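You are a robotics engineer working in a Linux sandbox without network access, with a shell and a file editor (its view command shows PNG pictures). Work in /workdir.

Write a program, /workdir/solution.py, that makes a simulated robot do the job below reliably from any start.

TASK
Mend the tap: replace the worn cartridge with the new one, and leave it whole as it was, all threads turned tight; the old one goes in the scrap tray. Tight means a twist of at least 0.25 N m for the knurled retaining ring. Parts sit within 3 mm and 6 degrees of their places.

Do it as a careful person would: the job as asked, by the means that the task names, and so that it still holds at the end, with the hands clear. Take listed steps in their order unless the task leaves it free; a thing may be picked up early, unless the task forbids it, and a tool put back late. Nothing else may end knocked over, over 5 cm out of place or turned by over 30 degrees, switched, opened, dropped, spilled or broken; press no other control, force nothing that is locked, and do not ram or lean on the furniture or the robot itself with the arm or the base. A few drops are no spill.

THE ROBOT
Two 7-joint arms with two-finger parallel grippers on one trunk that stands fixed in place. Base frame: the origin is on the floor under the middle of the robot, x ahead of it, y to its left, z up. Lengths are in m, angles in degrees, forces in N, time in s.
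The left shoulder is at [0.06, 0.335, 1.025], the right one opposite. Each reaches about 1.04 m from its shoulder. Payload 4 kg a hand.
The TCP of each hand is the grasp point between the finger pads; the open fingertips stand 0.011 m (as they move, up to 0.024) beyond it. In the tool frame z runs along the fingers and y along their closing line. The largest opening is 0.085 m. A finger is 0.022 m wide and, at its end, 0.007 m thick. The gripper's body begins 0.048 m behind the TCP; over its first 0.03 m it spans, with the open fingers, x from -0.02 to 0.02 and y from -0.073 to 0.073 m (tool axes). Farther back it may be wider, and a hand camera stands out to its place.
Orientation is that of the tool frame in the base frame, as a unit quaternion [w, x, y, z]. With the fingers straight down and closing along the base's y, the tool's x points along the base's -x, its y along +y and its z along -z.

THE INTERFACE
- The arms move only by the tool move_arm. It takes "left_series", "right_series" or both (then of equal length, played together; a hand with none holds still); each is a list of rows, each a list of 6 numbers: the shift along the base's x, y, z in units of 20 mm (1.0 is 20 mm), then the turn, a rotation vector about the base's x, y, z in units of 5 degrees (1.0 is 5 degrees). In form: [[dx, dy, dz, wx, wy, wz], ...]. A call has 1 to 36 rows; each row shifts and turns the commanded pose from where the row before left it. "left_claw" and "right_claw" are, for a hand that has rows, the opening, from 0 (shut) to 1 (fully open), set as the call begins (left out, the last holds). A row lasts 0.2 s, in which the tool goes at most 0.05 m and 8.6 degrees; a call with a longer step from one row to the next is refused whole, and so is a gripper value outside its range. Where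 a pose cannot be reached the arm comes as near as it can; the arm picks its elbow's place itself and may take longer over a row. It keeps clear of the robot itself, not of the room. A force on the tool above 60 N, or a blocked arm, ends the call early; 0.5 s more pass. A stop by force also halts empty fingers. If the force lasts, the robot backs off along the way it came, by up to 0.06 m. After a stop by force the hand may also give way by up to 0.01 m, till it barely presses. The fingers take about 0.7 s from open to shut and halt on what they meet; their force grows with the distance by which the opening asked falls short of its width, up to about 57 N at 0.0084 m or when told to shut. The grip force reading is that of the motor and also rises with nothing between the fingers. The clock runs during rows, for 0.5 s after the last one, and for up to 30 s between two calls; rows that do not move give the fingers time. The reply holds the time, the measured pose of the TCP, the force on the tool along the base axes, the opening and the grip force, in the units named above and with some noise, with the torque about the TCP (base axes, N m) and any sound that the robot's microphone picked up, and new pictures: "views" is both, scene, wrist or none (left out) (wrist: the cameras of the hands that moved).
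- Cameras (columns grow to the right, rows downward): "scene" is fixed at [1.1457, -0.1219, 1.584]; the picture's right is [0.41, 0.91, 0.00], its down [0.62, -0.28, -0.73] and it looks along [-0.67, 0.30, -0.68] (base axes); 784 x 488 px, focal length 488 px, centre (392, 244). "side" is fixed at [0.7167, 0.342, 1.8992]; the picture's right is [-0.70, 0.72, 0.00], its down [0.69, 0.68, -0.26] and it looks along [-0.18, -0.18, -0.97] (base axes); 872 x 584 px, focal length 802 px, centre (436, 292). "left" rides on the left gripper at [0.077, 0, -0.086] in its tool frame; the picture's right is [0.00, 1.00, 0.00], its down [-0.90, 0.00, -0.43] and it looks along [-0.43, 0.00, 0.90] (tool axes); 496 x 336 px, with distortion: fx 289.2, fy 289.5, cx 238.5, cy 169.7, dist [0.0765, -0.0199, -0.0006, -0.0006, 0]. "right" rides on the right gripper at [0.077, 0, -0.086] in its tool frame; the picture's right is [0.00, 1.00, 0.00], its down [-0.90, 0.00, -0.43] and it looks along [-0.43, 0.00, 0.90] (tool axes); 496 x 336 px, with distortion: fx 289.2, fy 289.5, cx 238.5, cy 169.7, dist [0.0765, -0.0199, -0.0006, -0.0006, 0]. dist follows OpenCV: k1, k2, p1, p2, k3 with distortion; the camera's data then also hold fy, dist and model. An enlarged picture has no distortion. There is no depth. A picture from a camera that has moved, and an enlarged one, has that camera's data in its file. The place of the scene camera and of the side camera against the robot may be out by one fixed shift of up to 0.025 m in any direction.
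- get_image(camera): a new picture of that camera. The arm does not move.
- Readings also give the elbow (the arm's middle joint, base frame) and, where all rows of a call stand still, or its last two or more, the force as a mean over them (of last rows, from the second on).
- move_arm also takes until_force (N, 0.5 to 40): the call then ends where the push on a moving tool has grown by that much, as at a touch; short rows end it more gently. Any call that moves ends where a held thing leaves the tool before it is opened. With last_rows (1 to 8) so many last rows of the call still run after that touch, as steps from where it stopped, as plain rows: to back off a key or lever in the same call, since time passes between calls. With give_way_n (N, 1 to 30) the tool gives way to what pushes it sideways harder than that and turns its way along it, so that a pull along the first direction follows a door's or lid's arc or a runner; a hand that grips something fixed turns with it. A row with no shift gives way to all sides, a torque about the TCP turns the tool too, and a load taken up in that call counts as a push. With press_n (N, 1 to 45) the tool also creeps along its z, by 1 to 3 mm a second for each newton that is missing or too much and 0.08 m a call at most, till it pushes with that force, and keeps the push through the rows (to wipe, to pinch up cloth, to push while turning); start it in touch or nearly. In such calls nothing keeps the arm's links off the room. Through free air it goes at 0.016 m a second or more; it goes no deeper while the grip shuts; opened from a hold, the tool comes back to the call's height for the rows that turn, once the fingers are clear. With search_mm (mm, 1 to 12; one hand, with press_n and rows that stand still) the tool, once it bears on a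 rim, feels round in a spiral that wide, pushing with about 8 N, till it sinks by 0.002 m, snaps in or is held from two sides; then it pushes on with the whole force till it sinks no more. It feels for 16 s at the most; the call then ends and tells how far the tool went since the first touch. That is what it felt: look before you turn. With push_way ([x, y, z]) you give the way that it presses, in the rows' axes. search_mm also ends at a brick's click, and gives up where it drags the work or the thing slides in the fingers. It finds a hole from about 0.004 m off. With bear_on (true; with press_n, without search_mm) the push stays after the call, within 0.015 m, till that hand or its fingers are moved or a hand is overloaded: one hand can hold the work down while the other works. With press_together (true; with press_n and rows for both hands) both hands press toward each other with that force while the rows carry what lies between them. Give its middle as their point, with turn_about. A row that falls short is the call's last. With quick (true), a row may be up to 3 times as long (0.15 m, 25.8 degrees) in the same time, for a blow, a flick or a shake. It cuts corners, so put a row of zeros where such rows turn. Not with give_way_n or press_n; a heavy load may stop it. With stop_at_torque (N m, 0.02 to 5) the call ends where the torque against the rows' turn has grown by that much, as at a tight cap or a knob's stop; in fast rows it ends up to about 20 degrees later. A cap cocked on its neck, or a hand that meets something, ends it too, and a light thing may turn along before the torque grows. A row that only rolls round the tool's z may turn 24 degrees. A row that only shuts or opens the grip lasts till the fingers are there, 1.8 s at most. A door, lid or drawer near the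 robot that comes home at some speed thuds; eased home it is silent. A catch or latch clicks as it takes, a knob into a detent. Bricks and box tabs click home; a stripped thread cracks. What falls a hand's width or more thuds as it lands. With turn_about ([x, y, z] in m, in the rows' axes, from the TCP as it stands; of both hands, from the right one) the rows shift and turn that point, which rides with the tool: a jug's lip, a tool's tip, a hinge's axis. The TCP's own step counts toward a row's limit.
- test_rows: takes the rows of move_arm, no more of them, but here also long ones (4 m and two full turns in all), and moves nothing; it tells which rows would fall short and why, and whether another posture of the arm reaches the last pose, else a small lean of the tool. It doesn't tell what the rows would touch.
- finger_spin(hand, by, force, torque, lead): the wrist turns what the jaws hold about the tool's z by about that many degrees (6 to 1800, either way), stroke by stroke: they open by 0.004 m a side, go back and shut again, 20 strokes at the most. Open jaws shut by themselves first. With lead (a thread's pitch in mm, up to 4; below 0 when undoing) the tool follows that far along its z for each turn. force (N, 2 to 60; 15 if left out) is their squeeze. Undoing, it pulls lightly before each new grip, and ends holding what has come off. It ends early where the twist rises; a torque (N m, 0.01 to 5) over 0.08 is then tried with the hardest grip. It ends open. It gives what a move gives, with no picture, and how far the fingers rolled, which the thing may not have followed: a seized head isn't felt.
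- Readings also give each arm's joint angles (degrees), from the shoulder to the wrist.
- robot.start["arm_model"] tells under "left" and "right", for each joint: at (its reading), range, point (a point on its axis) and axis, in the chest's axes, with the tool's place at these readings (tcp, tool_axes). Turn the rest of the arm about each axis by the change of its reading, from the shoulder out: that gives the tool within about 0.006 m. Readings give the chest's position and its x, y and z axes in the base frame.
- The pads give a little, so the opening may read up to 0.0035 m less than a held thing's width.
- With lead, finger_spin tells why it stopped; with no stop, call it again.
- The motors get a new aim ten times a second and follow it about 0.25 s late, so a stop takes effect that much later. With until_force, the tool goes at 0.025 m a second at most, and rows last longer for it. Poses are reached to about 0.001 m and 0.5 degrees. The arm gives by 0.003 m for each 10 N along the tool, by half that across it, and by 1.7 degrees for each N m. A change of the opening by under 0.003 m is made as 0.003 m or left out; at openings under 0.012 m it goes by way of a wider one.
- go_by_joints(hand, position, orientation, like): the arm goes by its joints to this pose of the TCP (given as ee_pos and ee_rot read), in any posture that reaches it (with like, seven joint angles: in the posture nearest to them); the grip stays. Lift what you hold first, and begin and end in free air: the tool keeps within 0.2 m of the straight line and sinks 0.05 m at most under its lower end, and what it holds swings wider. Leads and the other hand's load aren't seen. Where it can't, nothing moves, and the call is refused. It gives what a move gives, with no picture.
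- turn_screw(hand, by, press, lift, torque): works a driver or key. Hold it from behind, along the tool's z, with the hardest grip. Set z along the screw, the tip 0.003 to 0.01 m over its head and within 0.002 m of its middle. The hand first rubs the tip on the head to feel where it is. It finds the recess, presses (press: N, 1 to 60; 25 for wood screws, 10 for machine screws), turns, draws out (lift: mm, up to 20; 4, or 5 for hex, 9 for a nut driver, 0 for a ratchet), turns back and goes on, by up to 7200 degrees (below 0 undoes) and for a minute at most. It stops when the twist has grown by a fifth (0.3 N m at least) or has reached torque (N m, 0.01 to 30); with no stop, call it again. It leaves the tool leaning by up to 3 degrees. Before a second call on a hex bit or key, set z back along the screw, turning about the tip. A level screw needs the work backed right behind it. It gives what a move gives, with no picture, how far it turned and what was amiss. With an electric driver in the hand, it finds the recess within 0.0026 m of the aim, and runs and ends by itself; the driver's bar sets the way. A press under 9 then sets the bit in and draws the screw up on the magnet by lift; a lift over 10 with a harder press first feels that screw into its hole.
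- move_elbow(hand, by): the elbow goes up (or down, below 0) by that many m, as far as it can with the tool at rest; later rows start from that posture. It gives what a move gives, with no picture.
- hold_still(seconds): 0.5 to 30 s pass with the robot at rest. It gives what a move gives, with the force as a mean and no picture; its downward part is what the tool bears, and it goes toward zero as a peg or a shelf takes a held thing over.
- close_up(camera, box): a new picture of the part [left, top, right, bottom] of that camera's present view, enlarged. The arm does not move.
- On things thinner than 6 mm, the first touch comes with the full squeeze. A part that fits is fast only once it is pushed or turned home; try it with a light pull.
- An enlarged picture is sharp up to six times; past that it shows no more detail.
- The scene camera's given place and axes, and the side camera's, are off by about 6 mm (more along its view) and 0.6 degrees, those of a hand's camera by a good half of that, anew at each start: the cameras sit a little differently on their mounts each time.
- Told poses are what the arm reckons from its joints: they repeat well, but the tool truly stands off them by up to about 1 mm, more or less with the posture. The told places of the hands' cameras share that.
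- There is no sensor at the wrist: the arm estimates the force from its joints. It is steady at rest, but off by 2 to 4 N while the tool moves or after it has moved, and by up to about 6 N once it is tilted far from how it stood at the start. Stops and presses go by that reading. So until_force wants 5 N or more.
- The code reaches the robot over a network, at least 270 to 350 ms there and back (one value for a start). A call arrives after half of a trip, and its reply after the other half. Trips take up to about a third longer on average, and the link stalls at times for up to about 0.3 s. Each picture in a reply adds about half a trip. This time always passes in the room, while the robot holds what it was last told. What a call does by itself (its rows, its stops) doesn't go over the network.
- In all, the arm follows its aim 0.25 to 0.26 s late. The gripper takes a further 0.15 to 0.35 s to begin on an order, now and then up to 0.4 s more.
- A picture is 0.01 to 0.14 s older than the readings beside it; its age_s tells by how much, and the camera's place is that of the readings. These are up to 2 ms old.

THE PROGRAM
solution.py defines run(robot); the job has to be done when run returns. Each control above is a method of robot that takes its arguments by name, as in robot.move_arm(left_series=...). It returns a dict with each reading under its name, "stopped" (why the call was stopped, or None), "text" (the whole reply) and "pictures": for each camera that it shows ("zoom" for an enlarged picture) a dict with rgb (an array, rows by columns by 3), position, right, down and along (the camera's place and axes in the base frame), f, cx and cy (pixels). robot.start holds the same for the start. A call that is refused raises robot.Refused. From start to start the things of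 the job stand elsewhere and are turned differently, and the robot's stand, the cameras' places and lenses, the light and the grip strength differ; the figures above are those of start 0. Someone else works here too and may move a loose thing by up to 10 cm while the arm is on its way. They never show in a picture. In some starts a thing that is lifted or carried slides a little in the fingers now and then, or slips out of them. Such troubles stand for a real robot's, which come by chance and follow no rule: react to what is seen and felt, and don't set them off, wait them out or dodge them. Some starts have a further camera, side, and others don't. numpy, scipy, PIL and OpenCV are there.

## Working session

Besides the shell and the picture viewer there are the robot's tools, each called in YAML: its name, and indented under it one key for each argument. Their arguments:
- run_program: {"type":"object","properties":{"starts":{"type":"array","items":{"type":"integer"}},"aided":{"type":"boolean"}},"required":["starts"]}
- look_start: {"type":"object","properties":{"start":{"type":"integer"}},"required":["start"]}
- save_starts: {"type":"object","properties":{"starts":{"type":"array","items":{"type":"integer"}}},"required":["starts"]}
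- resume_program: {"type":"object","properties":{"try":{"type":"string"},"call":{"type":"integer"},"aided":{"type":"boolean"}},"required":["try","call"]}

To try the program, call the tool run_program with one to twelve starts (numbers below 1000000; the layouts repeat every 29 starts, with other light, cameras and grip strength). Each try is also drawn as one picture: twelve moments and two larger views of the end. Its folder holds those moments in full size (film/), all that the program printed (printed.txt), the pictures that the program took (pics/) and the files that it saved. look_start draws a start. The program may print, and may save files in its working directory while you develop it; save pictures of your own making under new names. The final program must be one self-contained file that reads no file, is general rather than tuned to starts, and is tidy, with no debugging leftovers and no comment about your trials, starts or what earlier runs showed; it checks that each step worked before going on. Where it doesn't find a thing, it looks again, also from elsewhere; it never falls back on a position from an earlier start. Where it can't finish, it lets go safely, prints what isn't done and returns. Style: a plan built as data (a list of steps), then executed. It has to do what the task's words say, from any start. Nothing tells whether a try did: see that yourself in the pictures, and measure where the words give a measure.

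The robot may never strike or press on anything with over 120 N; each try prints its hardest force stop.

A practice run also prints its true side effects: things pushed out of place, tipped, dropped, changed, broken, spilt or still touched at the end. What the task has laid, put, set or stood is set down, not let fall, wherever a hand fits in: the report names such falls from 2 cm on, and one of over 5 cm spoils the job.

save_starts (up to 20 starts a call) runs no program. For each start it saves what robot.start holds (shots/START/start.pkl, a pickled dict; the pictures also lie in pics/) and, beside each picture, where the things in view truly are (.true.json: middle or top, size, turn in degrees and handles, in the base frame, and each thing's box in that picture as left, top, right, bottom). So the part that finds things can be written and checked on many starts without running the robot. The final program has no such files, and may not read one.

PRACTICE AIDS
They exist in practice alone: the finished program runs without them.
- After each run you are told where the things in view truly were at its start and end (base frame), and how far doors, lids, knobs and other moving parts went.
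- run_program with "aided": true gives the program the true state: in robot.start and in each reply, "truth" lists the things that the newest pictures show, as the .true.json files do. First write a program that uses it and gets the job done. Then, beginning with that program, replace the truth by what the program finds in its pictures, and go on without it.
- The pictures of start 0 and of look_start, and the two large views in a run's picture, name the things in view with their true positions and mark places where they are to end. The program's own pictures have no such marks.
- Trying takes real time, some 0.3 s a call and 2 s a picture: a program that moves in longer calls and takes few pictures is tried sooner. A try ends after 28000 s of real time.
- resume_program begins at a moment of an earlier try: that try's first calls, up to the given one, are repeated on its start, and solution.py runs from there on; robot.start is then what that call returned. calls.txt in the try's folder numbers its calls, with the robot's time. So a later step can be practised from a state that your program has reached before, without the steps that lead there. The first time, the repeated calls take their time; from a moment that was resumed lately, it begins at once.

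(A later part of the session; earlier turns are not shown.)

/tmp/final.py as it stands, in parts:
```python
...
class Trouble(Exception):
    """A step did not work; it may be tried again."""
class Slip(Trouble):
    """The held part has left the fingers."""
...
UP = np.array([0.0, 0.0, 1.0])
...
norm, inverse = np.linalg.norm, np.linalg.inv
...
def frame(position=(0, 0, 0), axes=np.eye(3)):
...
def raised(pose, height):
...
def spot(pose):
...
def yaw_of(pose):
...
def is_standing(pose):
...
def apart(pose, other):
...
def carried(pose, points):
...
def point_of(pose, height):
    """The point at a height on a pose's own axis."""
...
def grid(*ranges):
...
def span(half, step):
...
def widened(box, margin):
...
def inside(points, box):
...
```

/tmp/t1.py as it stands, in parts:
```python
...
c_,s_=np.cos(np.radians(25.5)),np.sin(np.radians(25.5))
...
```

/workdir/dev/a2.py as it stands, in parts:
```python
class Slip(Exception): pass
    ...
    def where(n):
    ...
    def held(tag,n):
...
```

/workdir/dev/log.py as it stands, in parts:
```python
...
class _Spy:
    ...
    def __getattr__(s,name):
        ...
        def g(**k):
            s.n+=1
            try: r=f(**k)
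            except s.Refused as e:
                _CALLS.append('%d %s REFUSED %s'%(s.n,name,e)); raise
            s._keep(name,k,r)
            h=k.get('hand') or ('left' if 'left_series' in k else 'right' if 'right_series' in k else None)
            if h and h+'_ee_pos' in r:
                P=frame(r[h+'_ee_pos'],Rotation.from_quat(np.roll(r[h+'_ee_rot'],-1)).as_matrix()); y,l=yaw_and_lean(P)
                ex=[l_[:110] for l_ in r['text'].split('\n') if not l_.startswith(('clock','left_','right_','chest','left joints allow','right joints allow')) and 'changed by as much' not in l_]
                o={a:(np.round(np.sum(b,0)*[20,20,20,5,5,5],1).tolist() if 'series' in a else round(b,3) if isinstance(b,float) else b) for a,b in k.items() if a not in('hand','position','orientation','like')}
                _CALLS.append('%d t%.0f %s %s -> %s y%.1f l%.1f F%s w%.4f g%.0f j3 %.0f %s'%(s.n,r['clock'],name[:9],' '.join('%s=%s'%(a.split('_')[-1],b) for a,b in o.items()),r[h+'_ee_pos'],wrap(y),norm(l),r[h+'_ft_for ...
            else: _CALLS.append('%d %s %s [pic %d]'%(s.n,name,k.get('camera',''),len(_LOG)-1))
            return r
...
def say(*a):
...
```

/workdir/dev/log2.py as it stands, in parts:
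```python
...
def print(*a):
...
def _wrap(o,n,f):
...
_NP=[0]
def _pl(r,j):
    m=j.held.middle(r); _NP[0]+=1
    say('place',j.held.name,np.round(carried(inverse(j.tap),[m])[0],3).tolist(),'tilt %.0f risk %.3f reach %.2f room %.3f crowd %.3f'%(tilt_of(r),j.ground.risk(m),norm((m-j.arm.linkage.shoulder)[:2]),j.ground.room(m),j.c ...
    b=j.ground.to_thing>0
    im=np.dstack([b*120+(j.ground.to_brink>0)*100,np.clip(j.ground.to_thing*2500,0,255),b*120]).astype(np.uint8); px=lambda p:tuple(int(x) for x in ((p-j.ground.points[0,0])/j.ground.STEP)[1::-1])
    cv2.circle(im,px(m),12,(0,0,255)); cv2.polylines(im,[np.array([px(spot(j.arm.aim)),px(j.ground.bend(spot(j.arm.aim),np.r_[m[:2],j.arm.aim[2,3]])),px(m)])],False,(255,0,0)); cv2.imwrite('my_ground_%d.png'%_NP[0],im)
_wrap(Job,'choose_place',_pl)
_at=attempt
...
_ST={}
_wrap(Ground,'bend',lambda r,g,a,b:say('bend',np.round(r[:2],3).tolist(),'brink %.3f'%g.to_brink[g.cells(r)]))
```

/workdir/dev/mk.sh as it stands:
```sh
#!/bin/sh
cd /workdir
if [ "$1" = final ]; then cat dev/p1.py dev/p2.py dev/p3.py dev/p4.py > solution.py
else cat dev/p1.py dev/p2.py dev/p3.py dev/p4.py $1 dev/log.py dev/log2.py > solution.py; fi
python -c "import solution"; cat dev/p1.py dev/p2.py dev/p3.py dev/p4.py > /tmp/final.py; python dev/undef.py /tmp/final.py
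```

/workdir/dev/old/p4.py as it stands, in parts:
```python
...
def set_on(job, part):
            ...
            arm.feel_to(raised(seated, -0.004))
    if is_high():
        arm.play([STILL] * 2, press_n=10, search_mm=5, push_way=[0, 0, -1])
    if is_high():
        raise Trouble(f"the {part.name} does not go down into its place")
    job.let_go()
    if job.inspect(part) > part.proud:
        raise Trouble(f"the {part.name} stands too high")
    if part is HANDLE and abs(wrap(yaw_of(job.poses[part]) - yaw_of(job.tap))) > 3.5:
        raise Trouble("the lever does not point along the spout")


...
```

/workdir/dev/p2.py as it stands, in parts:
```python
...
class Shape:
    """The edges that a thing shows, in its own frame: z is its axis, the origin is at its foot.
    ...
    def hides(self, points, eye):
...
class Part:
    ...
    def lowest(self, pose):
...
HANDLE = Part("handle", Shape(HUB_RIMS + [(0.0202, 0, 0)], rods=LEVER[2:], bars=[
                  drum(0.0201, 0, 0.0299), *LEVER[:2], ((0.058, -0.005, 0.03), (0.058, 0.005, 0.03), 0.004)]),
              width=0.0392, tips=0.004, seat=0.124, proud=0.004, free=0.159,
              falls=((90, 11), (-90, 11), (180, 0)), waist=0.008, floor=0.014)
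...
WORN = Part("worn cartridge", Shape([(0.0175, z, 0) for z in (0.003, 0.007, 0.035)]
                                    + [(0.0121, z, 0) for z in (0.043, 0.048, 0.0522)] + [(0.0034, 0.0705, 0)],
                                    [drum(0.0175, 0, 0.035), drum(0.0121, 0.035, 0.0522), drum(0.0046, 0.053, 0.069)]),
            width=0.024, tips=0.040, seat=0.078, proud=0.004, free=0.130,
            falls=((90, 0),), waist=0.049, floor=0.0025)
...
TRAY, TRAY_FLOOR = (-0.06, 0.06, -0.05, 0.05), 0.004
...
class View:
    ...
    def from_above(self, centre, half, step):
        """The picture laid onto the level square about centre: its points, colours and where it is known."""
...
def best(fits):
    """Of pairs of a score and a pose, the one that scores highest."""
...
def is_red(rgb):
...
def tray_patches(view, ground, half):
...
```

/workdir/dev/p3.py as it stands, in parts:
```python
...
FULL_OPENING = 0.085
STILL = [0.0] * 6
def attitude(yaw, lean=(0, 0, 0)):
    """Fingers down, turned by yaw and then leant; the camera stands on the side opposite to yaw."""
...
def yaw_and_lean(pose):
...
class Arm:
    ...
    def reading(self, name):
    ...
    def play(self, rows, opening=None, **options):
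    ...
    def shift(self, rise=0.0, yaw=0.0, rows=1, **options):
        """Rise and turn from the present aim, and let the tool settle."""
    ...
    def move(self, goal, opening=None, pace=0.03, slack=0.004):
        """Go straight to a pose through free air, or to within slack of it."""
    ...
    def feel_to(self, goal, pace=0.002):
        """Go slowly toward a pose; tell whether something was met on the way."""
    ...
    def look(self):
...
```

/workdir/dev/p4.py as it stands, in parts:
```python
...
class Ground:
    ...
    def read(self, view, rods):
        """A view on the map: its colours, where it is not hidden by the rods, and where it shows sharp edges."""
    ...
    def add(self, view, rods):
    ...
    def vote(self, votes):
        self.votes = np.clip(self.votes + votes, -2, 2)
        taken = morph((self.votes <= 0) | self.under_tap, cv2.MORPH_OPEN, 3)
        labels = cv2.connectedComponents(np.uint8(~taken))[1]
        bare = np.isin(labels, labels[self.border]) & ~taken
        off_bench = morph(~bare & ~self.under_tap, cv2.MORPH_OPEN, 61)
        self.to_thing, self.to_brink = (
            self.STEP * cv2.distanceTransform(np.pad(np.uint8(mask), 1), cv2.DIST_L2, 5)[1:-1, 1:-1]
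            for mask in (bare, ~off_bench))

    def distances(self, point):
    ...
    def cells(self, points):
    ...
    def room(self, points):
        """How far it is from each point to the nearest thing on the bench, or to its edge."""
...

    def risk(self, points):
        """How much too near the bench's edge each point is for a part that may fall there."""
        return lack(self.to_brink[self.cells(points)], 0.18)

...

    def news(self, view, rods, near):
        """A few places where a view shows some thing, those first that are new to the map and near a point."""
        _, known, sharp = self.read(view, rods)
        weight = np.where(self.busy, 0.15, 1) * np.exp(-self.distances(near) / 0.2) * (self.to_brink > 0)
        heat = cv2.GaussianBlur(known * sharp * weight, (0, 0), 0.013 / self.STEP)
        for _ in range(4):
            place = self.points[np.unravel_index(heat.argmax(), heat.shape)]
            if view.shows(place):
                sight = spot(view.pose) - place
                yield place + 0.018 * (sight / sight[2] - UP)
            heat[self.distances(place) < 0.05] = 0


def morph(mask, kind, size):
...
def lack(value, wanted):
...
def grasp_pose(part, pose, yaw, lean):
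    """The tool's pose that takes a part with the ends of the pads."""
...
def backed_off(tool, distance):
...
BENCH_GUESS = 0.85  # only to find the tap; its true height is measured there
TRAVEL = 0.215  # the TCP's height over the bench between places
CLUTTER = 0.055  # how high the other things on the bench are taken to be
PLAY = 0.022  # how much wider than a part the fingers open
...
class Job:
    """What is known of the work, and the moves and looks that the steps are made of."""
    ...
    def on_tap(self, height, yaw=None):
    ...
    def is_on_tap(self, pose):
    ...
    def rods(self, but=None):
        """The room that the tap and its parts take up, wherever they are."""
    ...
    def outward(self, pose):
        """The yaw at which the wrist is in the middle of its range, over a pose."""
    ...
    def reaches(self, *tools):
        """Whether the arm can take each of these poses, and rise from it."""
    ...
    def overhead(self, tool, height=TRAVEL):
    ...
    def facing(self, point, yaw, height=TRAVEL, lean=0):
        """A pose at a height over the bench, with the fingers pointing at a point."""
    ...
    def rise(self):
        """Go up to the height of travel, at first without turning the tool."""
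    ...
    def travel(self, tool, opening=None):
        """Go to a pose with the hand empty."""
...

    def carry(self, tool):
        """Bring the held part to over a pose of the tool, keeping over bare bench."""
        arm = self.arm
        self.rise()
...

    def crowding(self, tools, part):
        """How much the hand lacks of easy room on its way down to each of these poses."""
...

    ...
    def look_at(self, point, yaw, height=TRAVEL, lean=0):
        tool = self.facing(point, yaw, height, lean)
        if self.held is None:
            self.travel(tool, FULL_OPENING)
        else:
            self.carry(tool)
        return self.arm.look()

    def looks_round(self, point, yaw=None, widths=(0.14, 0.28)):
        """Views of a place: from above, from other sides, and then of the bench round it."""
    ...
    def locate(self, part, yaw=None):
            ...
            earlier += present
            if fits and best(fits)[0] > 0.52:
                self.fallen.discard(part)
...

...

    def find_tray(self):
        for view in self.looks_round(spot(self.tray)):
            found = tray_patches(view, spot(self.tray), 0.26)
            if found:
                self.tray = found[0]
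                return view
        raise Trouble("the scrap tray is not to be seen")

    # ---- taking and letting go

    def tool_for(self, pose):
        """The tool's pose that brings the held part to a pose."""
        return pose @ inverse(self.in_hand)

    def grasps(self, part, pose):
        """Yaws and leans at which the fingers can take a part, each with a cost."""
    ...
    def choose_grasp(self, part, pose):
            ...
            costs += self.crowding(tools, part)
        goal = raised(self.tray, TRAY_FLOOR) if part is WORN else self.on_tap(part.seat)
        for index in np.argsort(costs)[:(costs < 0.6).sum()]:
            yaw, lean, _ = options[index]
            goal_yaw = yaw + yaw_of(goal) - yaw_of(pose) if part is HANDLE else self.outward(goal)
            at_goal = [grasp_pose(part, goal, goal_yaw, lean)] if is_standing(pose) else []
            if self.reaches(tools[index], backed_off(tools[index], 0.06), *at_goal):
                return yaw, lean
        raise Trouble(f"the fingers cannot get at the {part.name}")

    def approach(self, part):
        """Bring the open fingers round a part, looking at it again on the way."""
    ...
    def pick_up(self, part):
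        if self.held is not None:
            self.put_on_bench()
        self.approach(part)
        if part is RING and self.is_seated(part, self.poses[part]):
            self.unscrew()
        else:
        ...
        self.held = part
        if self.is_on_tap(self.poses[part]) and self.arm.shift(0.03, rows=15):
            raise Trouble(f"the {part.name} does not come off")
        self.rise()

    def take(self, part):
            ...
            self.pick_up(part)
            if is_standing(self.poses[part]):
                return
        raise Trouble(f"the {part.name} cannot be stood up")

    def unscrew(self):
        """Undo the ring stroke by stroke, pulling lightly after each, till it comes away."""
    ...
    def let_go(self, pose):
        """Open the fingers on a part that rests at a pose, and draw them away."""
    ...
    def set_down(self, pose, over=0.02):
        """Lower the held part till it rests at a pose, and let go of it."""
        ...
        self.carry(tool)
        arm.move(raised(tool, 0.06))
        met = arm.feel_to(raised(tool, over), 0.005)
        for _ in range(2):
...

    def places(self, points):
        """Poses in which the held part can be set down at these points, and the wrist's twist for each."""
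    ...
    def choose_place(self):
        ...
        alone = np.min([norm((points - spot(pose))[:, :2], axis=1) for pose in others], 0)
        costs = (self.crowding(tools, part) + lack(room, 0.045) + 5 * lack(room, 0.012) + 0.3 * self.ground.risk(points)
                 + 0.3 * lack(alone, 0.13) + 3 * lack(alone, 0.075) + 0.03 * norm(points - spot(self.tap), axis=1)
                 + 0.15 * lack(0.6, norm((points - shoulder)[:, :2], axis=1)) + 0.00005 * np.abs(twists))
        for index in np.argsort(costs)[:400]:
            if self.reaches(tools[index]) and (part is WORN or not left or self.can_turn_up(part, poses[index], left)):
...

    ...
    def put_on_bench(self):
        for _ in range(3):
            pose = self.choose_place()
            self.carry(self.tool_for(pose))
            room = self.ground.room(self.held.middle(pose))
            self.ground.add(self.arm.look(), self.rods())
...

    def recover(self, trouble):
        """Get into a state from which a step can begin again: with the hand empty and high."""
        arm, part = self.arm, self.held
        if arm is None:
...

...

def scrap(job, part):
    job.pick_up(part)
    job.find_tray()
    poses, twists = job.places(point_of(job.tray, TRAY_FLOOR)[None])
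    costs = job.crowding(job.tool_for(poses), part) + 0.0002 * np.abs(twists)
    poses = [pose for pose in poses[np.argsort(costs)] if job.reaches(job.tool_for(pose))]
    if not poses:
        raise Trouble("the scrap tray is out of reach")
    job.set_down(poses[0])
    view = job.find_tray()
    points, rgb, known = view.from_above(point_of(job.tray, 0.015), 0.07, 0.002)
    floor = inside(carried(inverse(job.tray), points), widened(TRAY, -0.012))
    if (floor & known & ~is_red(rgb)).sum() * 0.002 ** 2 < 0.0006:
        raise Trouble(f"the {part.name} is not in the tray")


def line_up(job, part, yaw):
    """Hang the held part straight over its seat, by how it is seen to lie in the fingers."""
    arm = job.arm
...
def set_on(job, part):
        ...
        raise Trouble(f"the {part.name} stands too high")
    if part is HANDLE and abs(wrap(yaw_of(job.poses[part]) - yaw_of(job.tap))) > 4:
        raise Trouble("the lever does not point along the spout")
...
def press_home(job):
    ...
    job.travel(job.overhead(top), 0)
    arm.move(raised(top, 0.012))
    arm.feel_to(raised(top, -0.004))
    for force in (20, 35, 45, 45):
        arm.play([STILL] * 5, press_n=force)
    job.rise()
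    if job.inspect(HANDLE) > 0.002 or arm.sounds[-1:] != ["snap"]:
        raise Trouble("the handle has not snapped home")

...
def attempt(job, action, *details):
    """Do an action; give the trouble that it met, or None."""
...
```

```bash
cd /workdir && cp dev/p4.py dev/old/p4_before_route.py && python - <<'EOF'
import re
p='dev/p4.py'; s=open(p).read()
def rep(a,b,n=1):
    global s
    assert s.count(a)==n,(s.count(a),a)
    s=s.replace(a,b)
# ground
rep('''        off_bench = morph(~bare & ~self.under_tap, cv2.MORPH_OPEN, 61)
        self.to_thing, self.to_brink = (
            self.STEP * cv2.distanceTransform(np.pad(np.uint8(mask), 1), cv2.DIST_L2, 5)[1:-1, 1:-1]
            for mask in (bare, ~off_bench))
''','''        wide = morph(bare, cv2.MORPH_OPEN, 9) | self.under_tap
        bench = cv2.fillConvexPoly(np.uint8(wide), cv2.convexHull(cv2.findNonZero(np.uint8(wide))), 1)
        self.to_thing, self.to_brink = (
            self.STEP * cv2.distanceTransform(np.pad(np.uint8(mask), 1), cv2.DIST_L2, 5)[1:-1, 1:-1]
            for mask in (bare, bench))
''')
a=s.index('    def risk(self, points):'); b=s.index('    def news(self')
s=s[:a]+'''    def inland(self, points):
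        """How far it is from each point to the bench's edge."""
        return self.to_brink[self.cells(points)]

    def harm(self, points, heights):
        """How bad it would be for a part to fall from these heights onto these points."""
        return heights * (1 + 40 * lack(self.room(points), 0.06)) + 25 * lack(self.inland(points), 0.04 + heights)

'''+s[b:]
rep('''TRAVEL = 0.215  # the TCP's height over the bench between places
''','''TRAVEL = 0.215  # the height over the bench at which the empty hand's TCP goes about
LEVELS = np.array([0.06, 0.085, 0.115, 0.143, 0.165])  # and those at which a held part's foot may go
''')
a=s.index('    def carry(self, tool):'); b=s.index('    def crowding(self')
s=s[:a]+'''    def headroom(self, points, lean):
        """How high over each point the held part's foot has to be, for it and the leaning hand to pass."""
        needed = np.where(self.ground.room(points) < 0.03, LEVELS[1], LEVELS[0])
        flare = np.tan(np.radians(min(lean + 28, 66)))
        for start, end, radius in self.rods(self.held):
            bulge = radius * norm((end - start)[:2]) / norm(end - start)
            for point in np.linspace(start, end, 6):
                gaps = np.maximum(norm((points - point)[..., :2], axis=-1) - radius - 0.065, 0)
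                needed = np.maximum(needed, point[2] - self.bench + bulge + 0.015 - gaps / flare)
        return needed

    def route(self, start, end, lean):
        """The corners of a way for the held part's foot that is low, over bare bench and far from its edge."""
        bends = (start + end) / 2 + grid(span(0.12, 0.02), span(0.12, 0.02), [0])
        heights = np.linspace(LEVELS[:, None], LEVELS, 16, axis=-1)
        legs = []  # the cost for each bend, each level at the leg's tip and each level at the bend
        for tip in start, end:
            path, height = np.linspace(tip, bends, 16, axis=1)[:, None, None], tip[2] - self.bench
            climbs = np.abs(LEVELS - height) * self.ground.harm(tip, (LEVELS + height) / 2)
            legs.append(norm((bends - tip)[:, None, None, :2], axis=-1) * self.ground.harm(path, heights).mean(-1)
                        + climbs[:, None] + 100 * lack(heights, self.headroom(path, lean)).max(-1))
        costs = legs[0].min(1) + legs[1].min(1)
        bend, level = np.unravel_index(costs.argmin(), costs.shape)
        first, last = (leg[bend, :, level].argmin() for leg in legs)
        return np.c_[np.array([start, bends[bend], end])[:, :2], LEVELS[[first, level, last]]]

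    def carry(self, tool):
        """Bring the held part to over a pose of the tool."""
        arm, ends = self.arm, (self.arm.aim, tool)
        hangs = [end[2, 3] - self.held.lowest(end @ self.in_hand) for end in ends]
        leans = [yaw_and_lean(end)[1] for end in ends]
        first, bend, last = self.route(*(spot(end) - hang * UP for end, hang in zip(ends, hangs)),
                                       max(map(norm, leans)))
        twist = np.mean([arm.linkage.twist(end) for end in ends])
        midway = frame(bend, attitude(self.outward(frame(bend)) + twist, np.mean(leans, 0)))
        arm.move(self.overhead(arm.aim, first[2] + hangs[0]), pace=0.012, slack=0.02)
        if apart(*ends) > 0.03:
            arm.move(self.overhead(midway, bend[2] + max(hangs)), pace=0.02, slack=0.02)
        arm.move(self.overhead(tool, last[2] + hangs[1]), pace=0.02)
        if arm.opening < self.held.width - 0.008:
            raise Slip("the fingers are empty")

'''+s[b:]
rep('''        tool = self.facing(point, yaw, height, lean)
        if self.held is None:
            self.travel(tool, FULL_OPENING)
        else:
            self.carry(tool)
        return self.arm.look()
''','''        self.travel(self.facing(point, yaw, height, lean), FULL_OPENING)
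        return self.arm.look()
''')
rep('''            if fits and best(fits)[0] > 0.52:''','''            if fits and best(fits)[0] > max(0.62 - 0.02 * index, 0.5):''')
rep('''    def find_tray(self):
        for view in self.looks_round(spot(self.tray)):
            found = tray_patches(view, spot(self.tray), 0.26)
            if found:
                self.tray = found[0]
                return view
        raise Trouble("the scrap tray is not to be seen")
''','''    def find_tray(self):
        for view in self.looks_round(spot(self.tray)):
            found = tray_patches(view, spot(self.tray), 0.26)
            if found:
                self.tray = found[0]
                return view
        raise Trouble("the scrap tray is not to be seen")

    def tray_cover(self, view):
        """The share of the tray's floor, as far as a view can show it, that is not red."""
        points, rgb, known = view.from_above(point_of(self.tray, 0.015), 0.07, 0.002)
        floor = known & inside(carried(inverse(self.tray), points), widened(TRAY, -0.012))
        hidden = Shape(rods=self.rods() if self.held else ()).hides(points[floor], spot(view.pose))
        return (~is_red(rgb[floor][~hidden])).sum() / max((~hidden).sum(), 1)
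''')
rep('''        goal = raised(self.tray, TRAY_FLOOR) if part is WORN else self.on_tap(part.seat)
        for index in np.argsort(costs)[:(costs < 0.6).sum()]:
            yaw, lean, _ = options[index]
            goal_yaw = yaw + yaw_of(goal) - yaw_of(pose) if part is HANDLE else self.outward(goal)
            at_goal = [grasp_pose(part, goal, goal_yaw, lean)] if is_standing(pose) else []
            if self.reaches(tools[index], backed_off(tools[index], 0.06), *at_goal):
                return yaw, lean
''','''        goal = raised(self.tray, TRAY_FLOOR) if part is WORN else self.on_tap(part.seat)
        order = np.argsort(costs)[:(costs < 0.6).sum()]
        for direct, index in itertools.product((part is WORN or is_standing(pose), False), order):
            yaw, lean, _ = options[index]
            goal_yaw = yaw + yaw_of(goal) - yaw_of(pose) if part is HANDLE else self.outward(goal)
            at_goal = [grasp_pose(part, goal, goal_yaw, lean)] if direct else []
            if self.reaches(tools[index], backed_off(tools[index], 0.06), *at_goal):
                return yaw, lean
''')
rep('''        if self.held is not None:
            self.put_on_bench()
        self.approach(part)
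''','''        self.approach(part)
''')
rep('''        if self.is_on_tap(self.poses[part]) and self.arm.shift(0.03, rows=15):
            raise Trouble(f"the {part.name} does not come off")
        self.rise()
''','''        if self.is_on_tap(self.poses[part]) and self.arm.shift(0.036, rows=18):
            raise Trouble(f"the {part.name} does not come off")
''')
rep('''            if is_standing(self.poses[part]):
                return
        raise Trouble(f"the {part.name} cannot be stood up")
''','''            if is_standing(self.poses[part]):
                return
            self.put_on_bench()
        raise Trouble(f"the {part.name} cannot be stood up")
''')
rep('''        self.carry(tool)
        arm.move(raised(tool, 0.06))
''','''        arm.move(raised(tool, 0.06))
''')
rep('''        costs = (self.crowding(tools, part) + lack(room, 0.045) + 5 * lack(room, 0.012) + 0.3 * self.ground.risk(points)
                 + 0.3 * lack(alone, 0.13) + 3 * lack(alone, 0.075) + 0.03 * norm(points - spot(self.tap), axis=1)
                 + 0.15 * lack(0.6, norm((points - shoulder)[:, :2], axis=1)) + 0.00005 * np.abs(twists))
''','''        costs = (self.crowding(tools, part) + lack(room, 0.045) + 5 * lack(room, 0.012) + 0.00005 * np.abs(twists)
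                 + 0.3 * lack(self.ground.inland(points), 0.18) + 0.3 * lack(alone, 0.13) + 3 * lack(alone, 0.075)
                 + 0.08 * norm(points - spot(self.tap), axis=1)
                 + 0.15 * lack(0.6, norm((points - shoulder)[:, :2], axis=1)))
''')
rep('''    def recover(self, trouble):
        """Get into a state from which a step can begin again: with the hand empty and high."""
''','''    def put_down_here(self):
        """Lower the held part onto whatever is under it, and let go of it."""
        self.arm.feel_to(raised(self.arm.aim, self.bench - self.arm.aim[2, 3]), 0.005)
        self.fallen.add(self.held)
        self.let_go(self.arm.pose @ self.in_hand)

    def recover(self, trouble, put_down):
        """Get into a state from which a step can begin again: with the hand empty and high."""
''')
rep('''        if self.held is not None:
            self.put_on_bench()
            return
''','''        if self.held is not None:
            put_down(self)
            return
''')
a=s.index('def scrap(job, part):'); b=s.index('def line_up(')
s=s[:a]+'''def scrap(job, part):
    if job.tray_cover(job.find_tray()) > 0.08 and part in job.fallen:
        return
    job.pick_up(part)
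    poses, twists = job.places(point_of(job.tray, TRAY_FLOOR)[None])
    costs = job.crowding(job.tool_for(poses), part) + 0.0002 * np.abs(twists)
    pose = next((pose for pose in poses[np.argsort(costs)] if job.reaches(job.tool_for(pose))), None)
    if pose is None:
        raise Trouble("the scrap tray is out of reach")
    job.carry(job.tool_for(pose))
    if job.tray_cover(job.arm.look()) > 0.35:
        raise Trouble("the scrap tray is no longer where it was seen")
    job.set_down(pose)
    if job.tray_cover(job.find_tray()) <= 0.08:
        raise Trouble(f"the {part.name} is not in the tray")


'''+s[b:]
rep("yaw_of(job.tap))) > 4:","yaw_of(job.tap))) > 3.5:")
rep('''    arm.move(raised(top, 0.012))
    arm.feel_to(raised(top, -0.004))
    for force in (20, 35, 45, 45):
        arm.play([STILL] * 5, press_n=force)
    job.rise()
''','''    arm.move(raised(top, 0.012))
    arm.feel_to(raised(top, -0.004))
    for _ in range(24):
        if arm.shift(-0.0015) or arm.sounds[-1:] == ["snap"] or arm.reading("ft_force")[2] > 51:
            break
    arm.move(raised(top, 0.012), pace=0.002)
''')
rep('''            for _ in range(3):
                print(f"{name}: {trouble}")
                trouble = attempt(job, Job.recover, trouble)
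''','''            for put_down in [Job.put_on_bench] * 3 + [Job.put_down_here]:
                print(f"{name}: {trouble}")
                trouble = attempt(job, Job.recover, trouble, put_down)
''')
open(p,'w').write(s)

p='dev/log2.py'; s=open(p).read()
rep("'tilt %.0f risk %.3f reach","'tilt %.0f inland %.3f reach"); rep("j.ground.risk(m)","j.ground.inland(m)")
a=s.index("    b=j.ground.to_thing>0"); b=s.index("_wrap(Job,'choose_place'")
s=s[:a]+s[b:]
a=s.index("_wrap(Ground,'bend'")
s=s[:a]+'''def _rt(r,j,a,b,lean):
    _NP[0]+=1; say('route',_NP[0],np.round(r,3).tolist(),'lean %.0f'%lean)
    b=j.ground.to_thing>0
    im=np.dstack([b*120+(j.ground.to_brink>0)*100,np.clip(j.ground.to_thing*2500,0,255),b*120]).astype(np.uint8); px=lambda p:tuple(int(x) for x in ((p-j.ground.points[0,0])/j.ground.STEP)[1::-1])
    cv2.circle(im,px(r[2]),12,(0,0,255)); cv2.polylines(im,[np.array([px(p) for p in r])],False,(0,0,255))
    for p in r: cv2.putText(im,'%d'%round(p[2]*1000),px(p),0,0.35,(255,255,255))
    cv2.imwrite('my_ground_%d.png'%_NP[0],im)
_wrap(Job,'route',_rt)
_wrap(Job,'tray_cover',lambda r,j,v:say('tray cover %.3f'%r,np.round(spot(j.tray),3).tolist()))
'''
rep("_NP[0]+=1\n    say('place'","pass\n    say('place'")
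open(p,'w').write(s)
p='dev/log.py'; s=open(p).read()
rep("F%s w%.4f","F%s Tz%.2f w%.4f"); rep("r[h+'_ft_force'],","r[h+'_ft_force'],r[h+'_wrist_torque'][2],")
open(p,'w').write(s)
EOF
sh dev/mk.sh; awk 'length>120{print FILENAME": "FNR}' dev/p?.py; cat /tmp/t1.py | head -40
```

```text
unused local corners in rectangle
unused local pose in errors
unused local pose in guesses_at
unused local pad in held_pose
unused local slides in held_pose
unused local yaw in go
unused local way in crowding
unused local earlier in locate
unused local top in measure_tap
unused local middle in measure_tap
unused globals ['run']
unused methods []
long lines []
import sys; sys.path.insert(0,'/workdir/dev')
exec(open('/workdir/dev/p1.py').read()+open('/workdir/dev/p2.py').read())
from ld import *
c_,s_=np.cos(np.radians(25.5)),np.sin(np.radians(25.5))
CAM=frame([0.077,0,-0.086],np.array([[0,1,0],[-c_,0,-s_],[-s_,0,c_]]).T)
WID={'calib':.085,'survey':.085,'start':.085,'far_mixe':.062,'pre_mixe':.062,'hold_mixe':.0392,'set_mixe':.062,'far_knur':.07,'pre_knur':.072,'hold_knur':.0493,'set_knur':.072,'far_worn':.046,'hold_worn':.024,'pre_tray':.024,'set_worn':.047,'far_new ':.046,'pre_new ':.046,'hold_new ':.024,'set_new':.047,'set_tight':.068,'set_handle_tap':.064,'end':.085,'slipped':.076}
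def mk(e,mount):
    h=e['cam']
    if h not in('left','right'): return View(e['pic'])
    return View(e['pic'],mount,View(e['pic']).told@inverse(CAM),WID[e['tag']])
def draw(v,shape,pose,im=None,col=(0,255,0),s=2):
    if im is None:
        im=cv2.resize(v.rgb,None,fx=s,fy=s,interpolation=cv2.INTER_CUBIC).clip(0,255).astype(np.uint8)
        c=cv2.resize(v.clear,None,fx=s,fy=s,interpolation=cv2.INTER_NEAREST); im[cv2.Canny((c*255).astype(np.uint8),50,100)>0]=(255,0,255)
    if shape is not None:
        p,_,_=seen_outline(v,shape,pose)
        for u in (v.project(carried(pose,p))+0.5)*s-0.5: cv2.circle(im,(int(np.clip(u[0],-99,9999)*16),int(np.clip(u[1],-99,9999)*16)),12,col,-1,cv2.LINE_AA,4)
    return im
def mk2(e,mount):
    r=e['reply']; h=e['cam']
    if h not in('left','right'): return View(e['pic'])
    return View(e['pic'],mount,frame(r[h+'_ee_pos'],Rotation.from_quat(np.roll(r[h+'_ee_rot'],-1)).as_matrix()),r[h+'_width'])
```

```bash
cd /workdir && python - <<'EOF'
p='dev/p4.py'; s=open(p).read()
a='''    for _ in range(24):
        if arm.shift(-0.0015) or arm.sounds[-1:] == ["snap"] or arm.reading("ft_force")[2] > 51:
'''
b='''    heard = len(arm.sounds)
    for _ in range(24):
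        if arm.shift(-0.0015) or "snap" in arm.sounds[heard:] or arm.reading("ft_force")[2] > 51:
'''
assert a in s
open(p,'w').write(s.replace(a,b))
EOF
echo "023_start12 350" > dev/resume.txt; sh dev/mk.sh dev/rs.py | tail -3
```

```text
unused globals ['run']
unused methods []
long lines []
```

resume_program:
  try: "023_start12"
  call: 350
  aided: true

```text
start 12: the program ran to its end; ended at 900 s after 86 calls; force stops 0; side effects: none; picture: runs/024_start12/film.png
truly, at the start (base frame, m): new cartridge middle [0.683, 0.076, 0.885], turned -4.0 degrees; knurled retaining ring middle [0.583, 0.329, 0.962], turned -45.0 degrees; mixer handle middle [0.569, 0.344, 0.991], turned -45.0 degrees; mixer tap scrap top [0.803, 0.17, 0.854], turned -68.0 degrees; mixer tap middle [0.537, 0.354, 0.912], turned -45.0 degrees; water hammer damper middle [0.237, 0.598, 0.896], turned -45.0 degrees; spotlight with spliced lead middle [0.588, 0.545, 0.88], turned -41.0 degrees; damper holder middle [0.237, 0.598, 0.858], turned -45.0 degrees; stop end middle [0.286, 0.682, 0.866], turned -45.0 degrees; flat pencil middle [0.714, 0.391, 0.853], turned -37.0 degrees
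truly, at the end (base frame, m): new cartridge middle [0.582, 0.328, 0.963], turned 37.0 degrees; knurled retaining ring middle [0.583, 0.328, 0.962], turned -129.0 degrees; mixer handle middle [0.567, 0.343, 0.991], turned -44.0 degrees; worn cartridge middle [0.806, 0.172, 0.89], turned -81.0 degrees; mixer tap scrap top [0.803, 0.17, 0.854], turned -68.0 degrees; water hammer damper middle [0.237, 0.598, 0.896], turned -45.0 degrees; damper holder middle [0.237, 0.598, 0.858], turned -45.0 degrees; stop end middle [0.286, 0.682, 0.866], turned -45.0 degrees; green handwheel middle [0.182, 0.646, 0.861], turned -45.0 degrees; appliance valve middle [0.238, 0.721, 0.881], turned -20.0 degrees; spotlight with spliced lead middle [0.593, 0.551, 0.88], turned -41.0 degrees
truly, parts that move: handles drawer slides from 0 (shut) to 359 (open) mm: 0 at the start, 0 to 0 on the way, 0 at the end; appliance tester switch turns from 0 (shut) to 24 (open) degrees: -0 at the start, -0 to -0 on the way, -0 at the end; vice jaw slides from 0 (shut) to 60 (open) mm: 30 at the start, 30 to 30 on the way, 30 at the end; appliance test button slides from 0 (shut) to 4 (open) mm: -0 at the start, -0 to -0 on the way, -0 at the end; vice handle turns from 0 (shut) to 3600 (open) degrees: 1800 at the start, 1800 to 1800 on the way, 1800 at the end; odds drawer slides from 0 (shut) to 133 (open) mm: 0 at the start, 0 to 0 on the way, 0 at the end; wedges drawer slides from 0 (shut) to 133 (open) mm: 0 at the start, 0 to 0 on the way, 0 at the end; heat gun switch turns from 0 (shut) to 24 (open) degrees: -0 at the start, -0 to -0 on the way, -0 at the end
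the ring holds a twist of 1.03 N m
```

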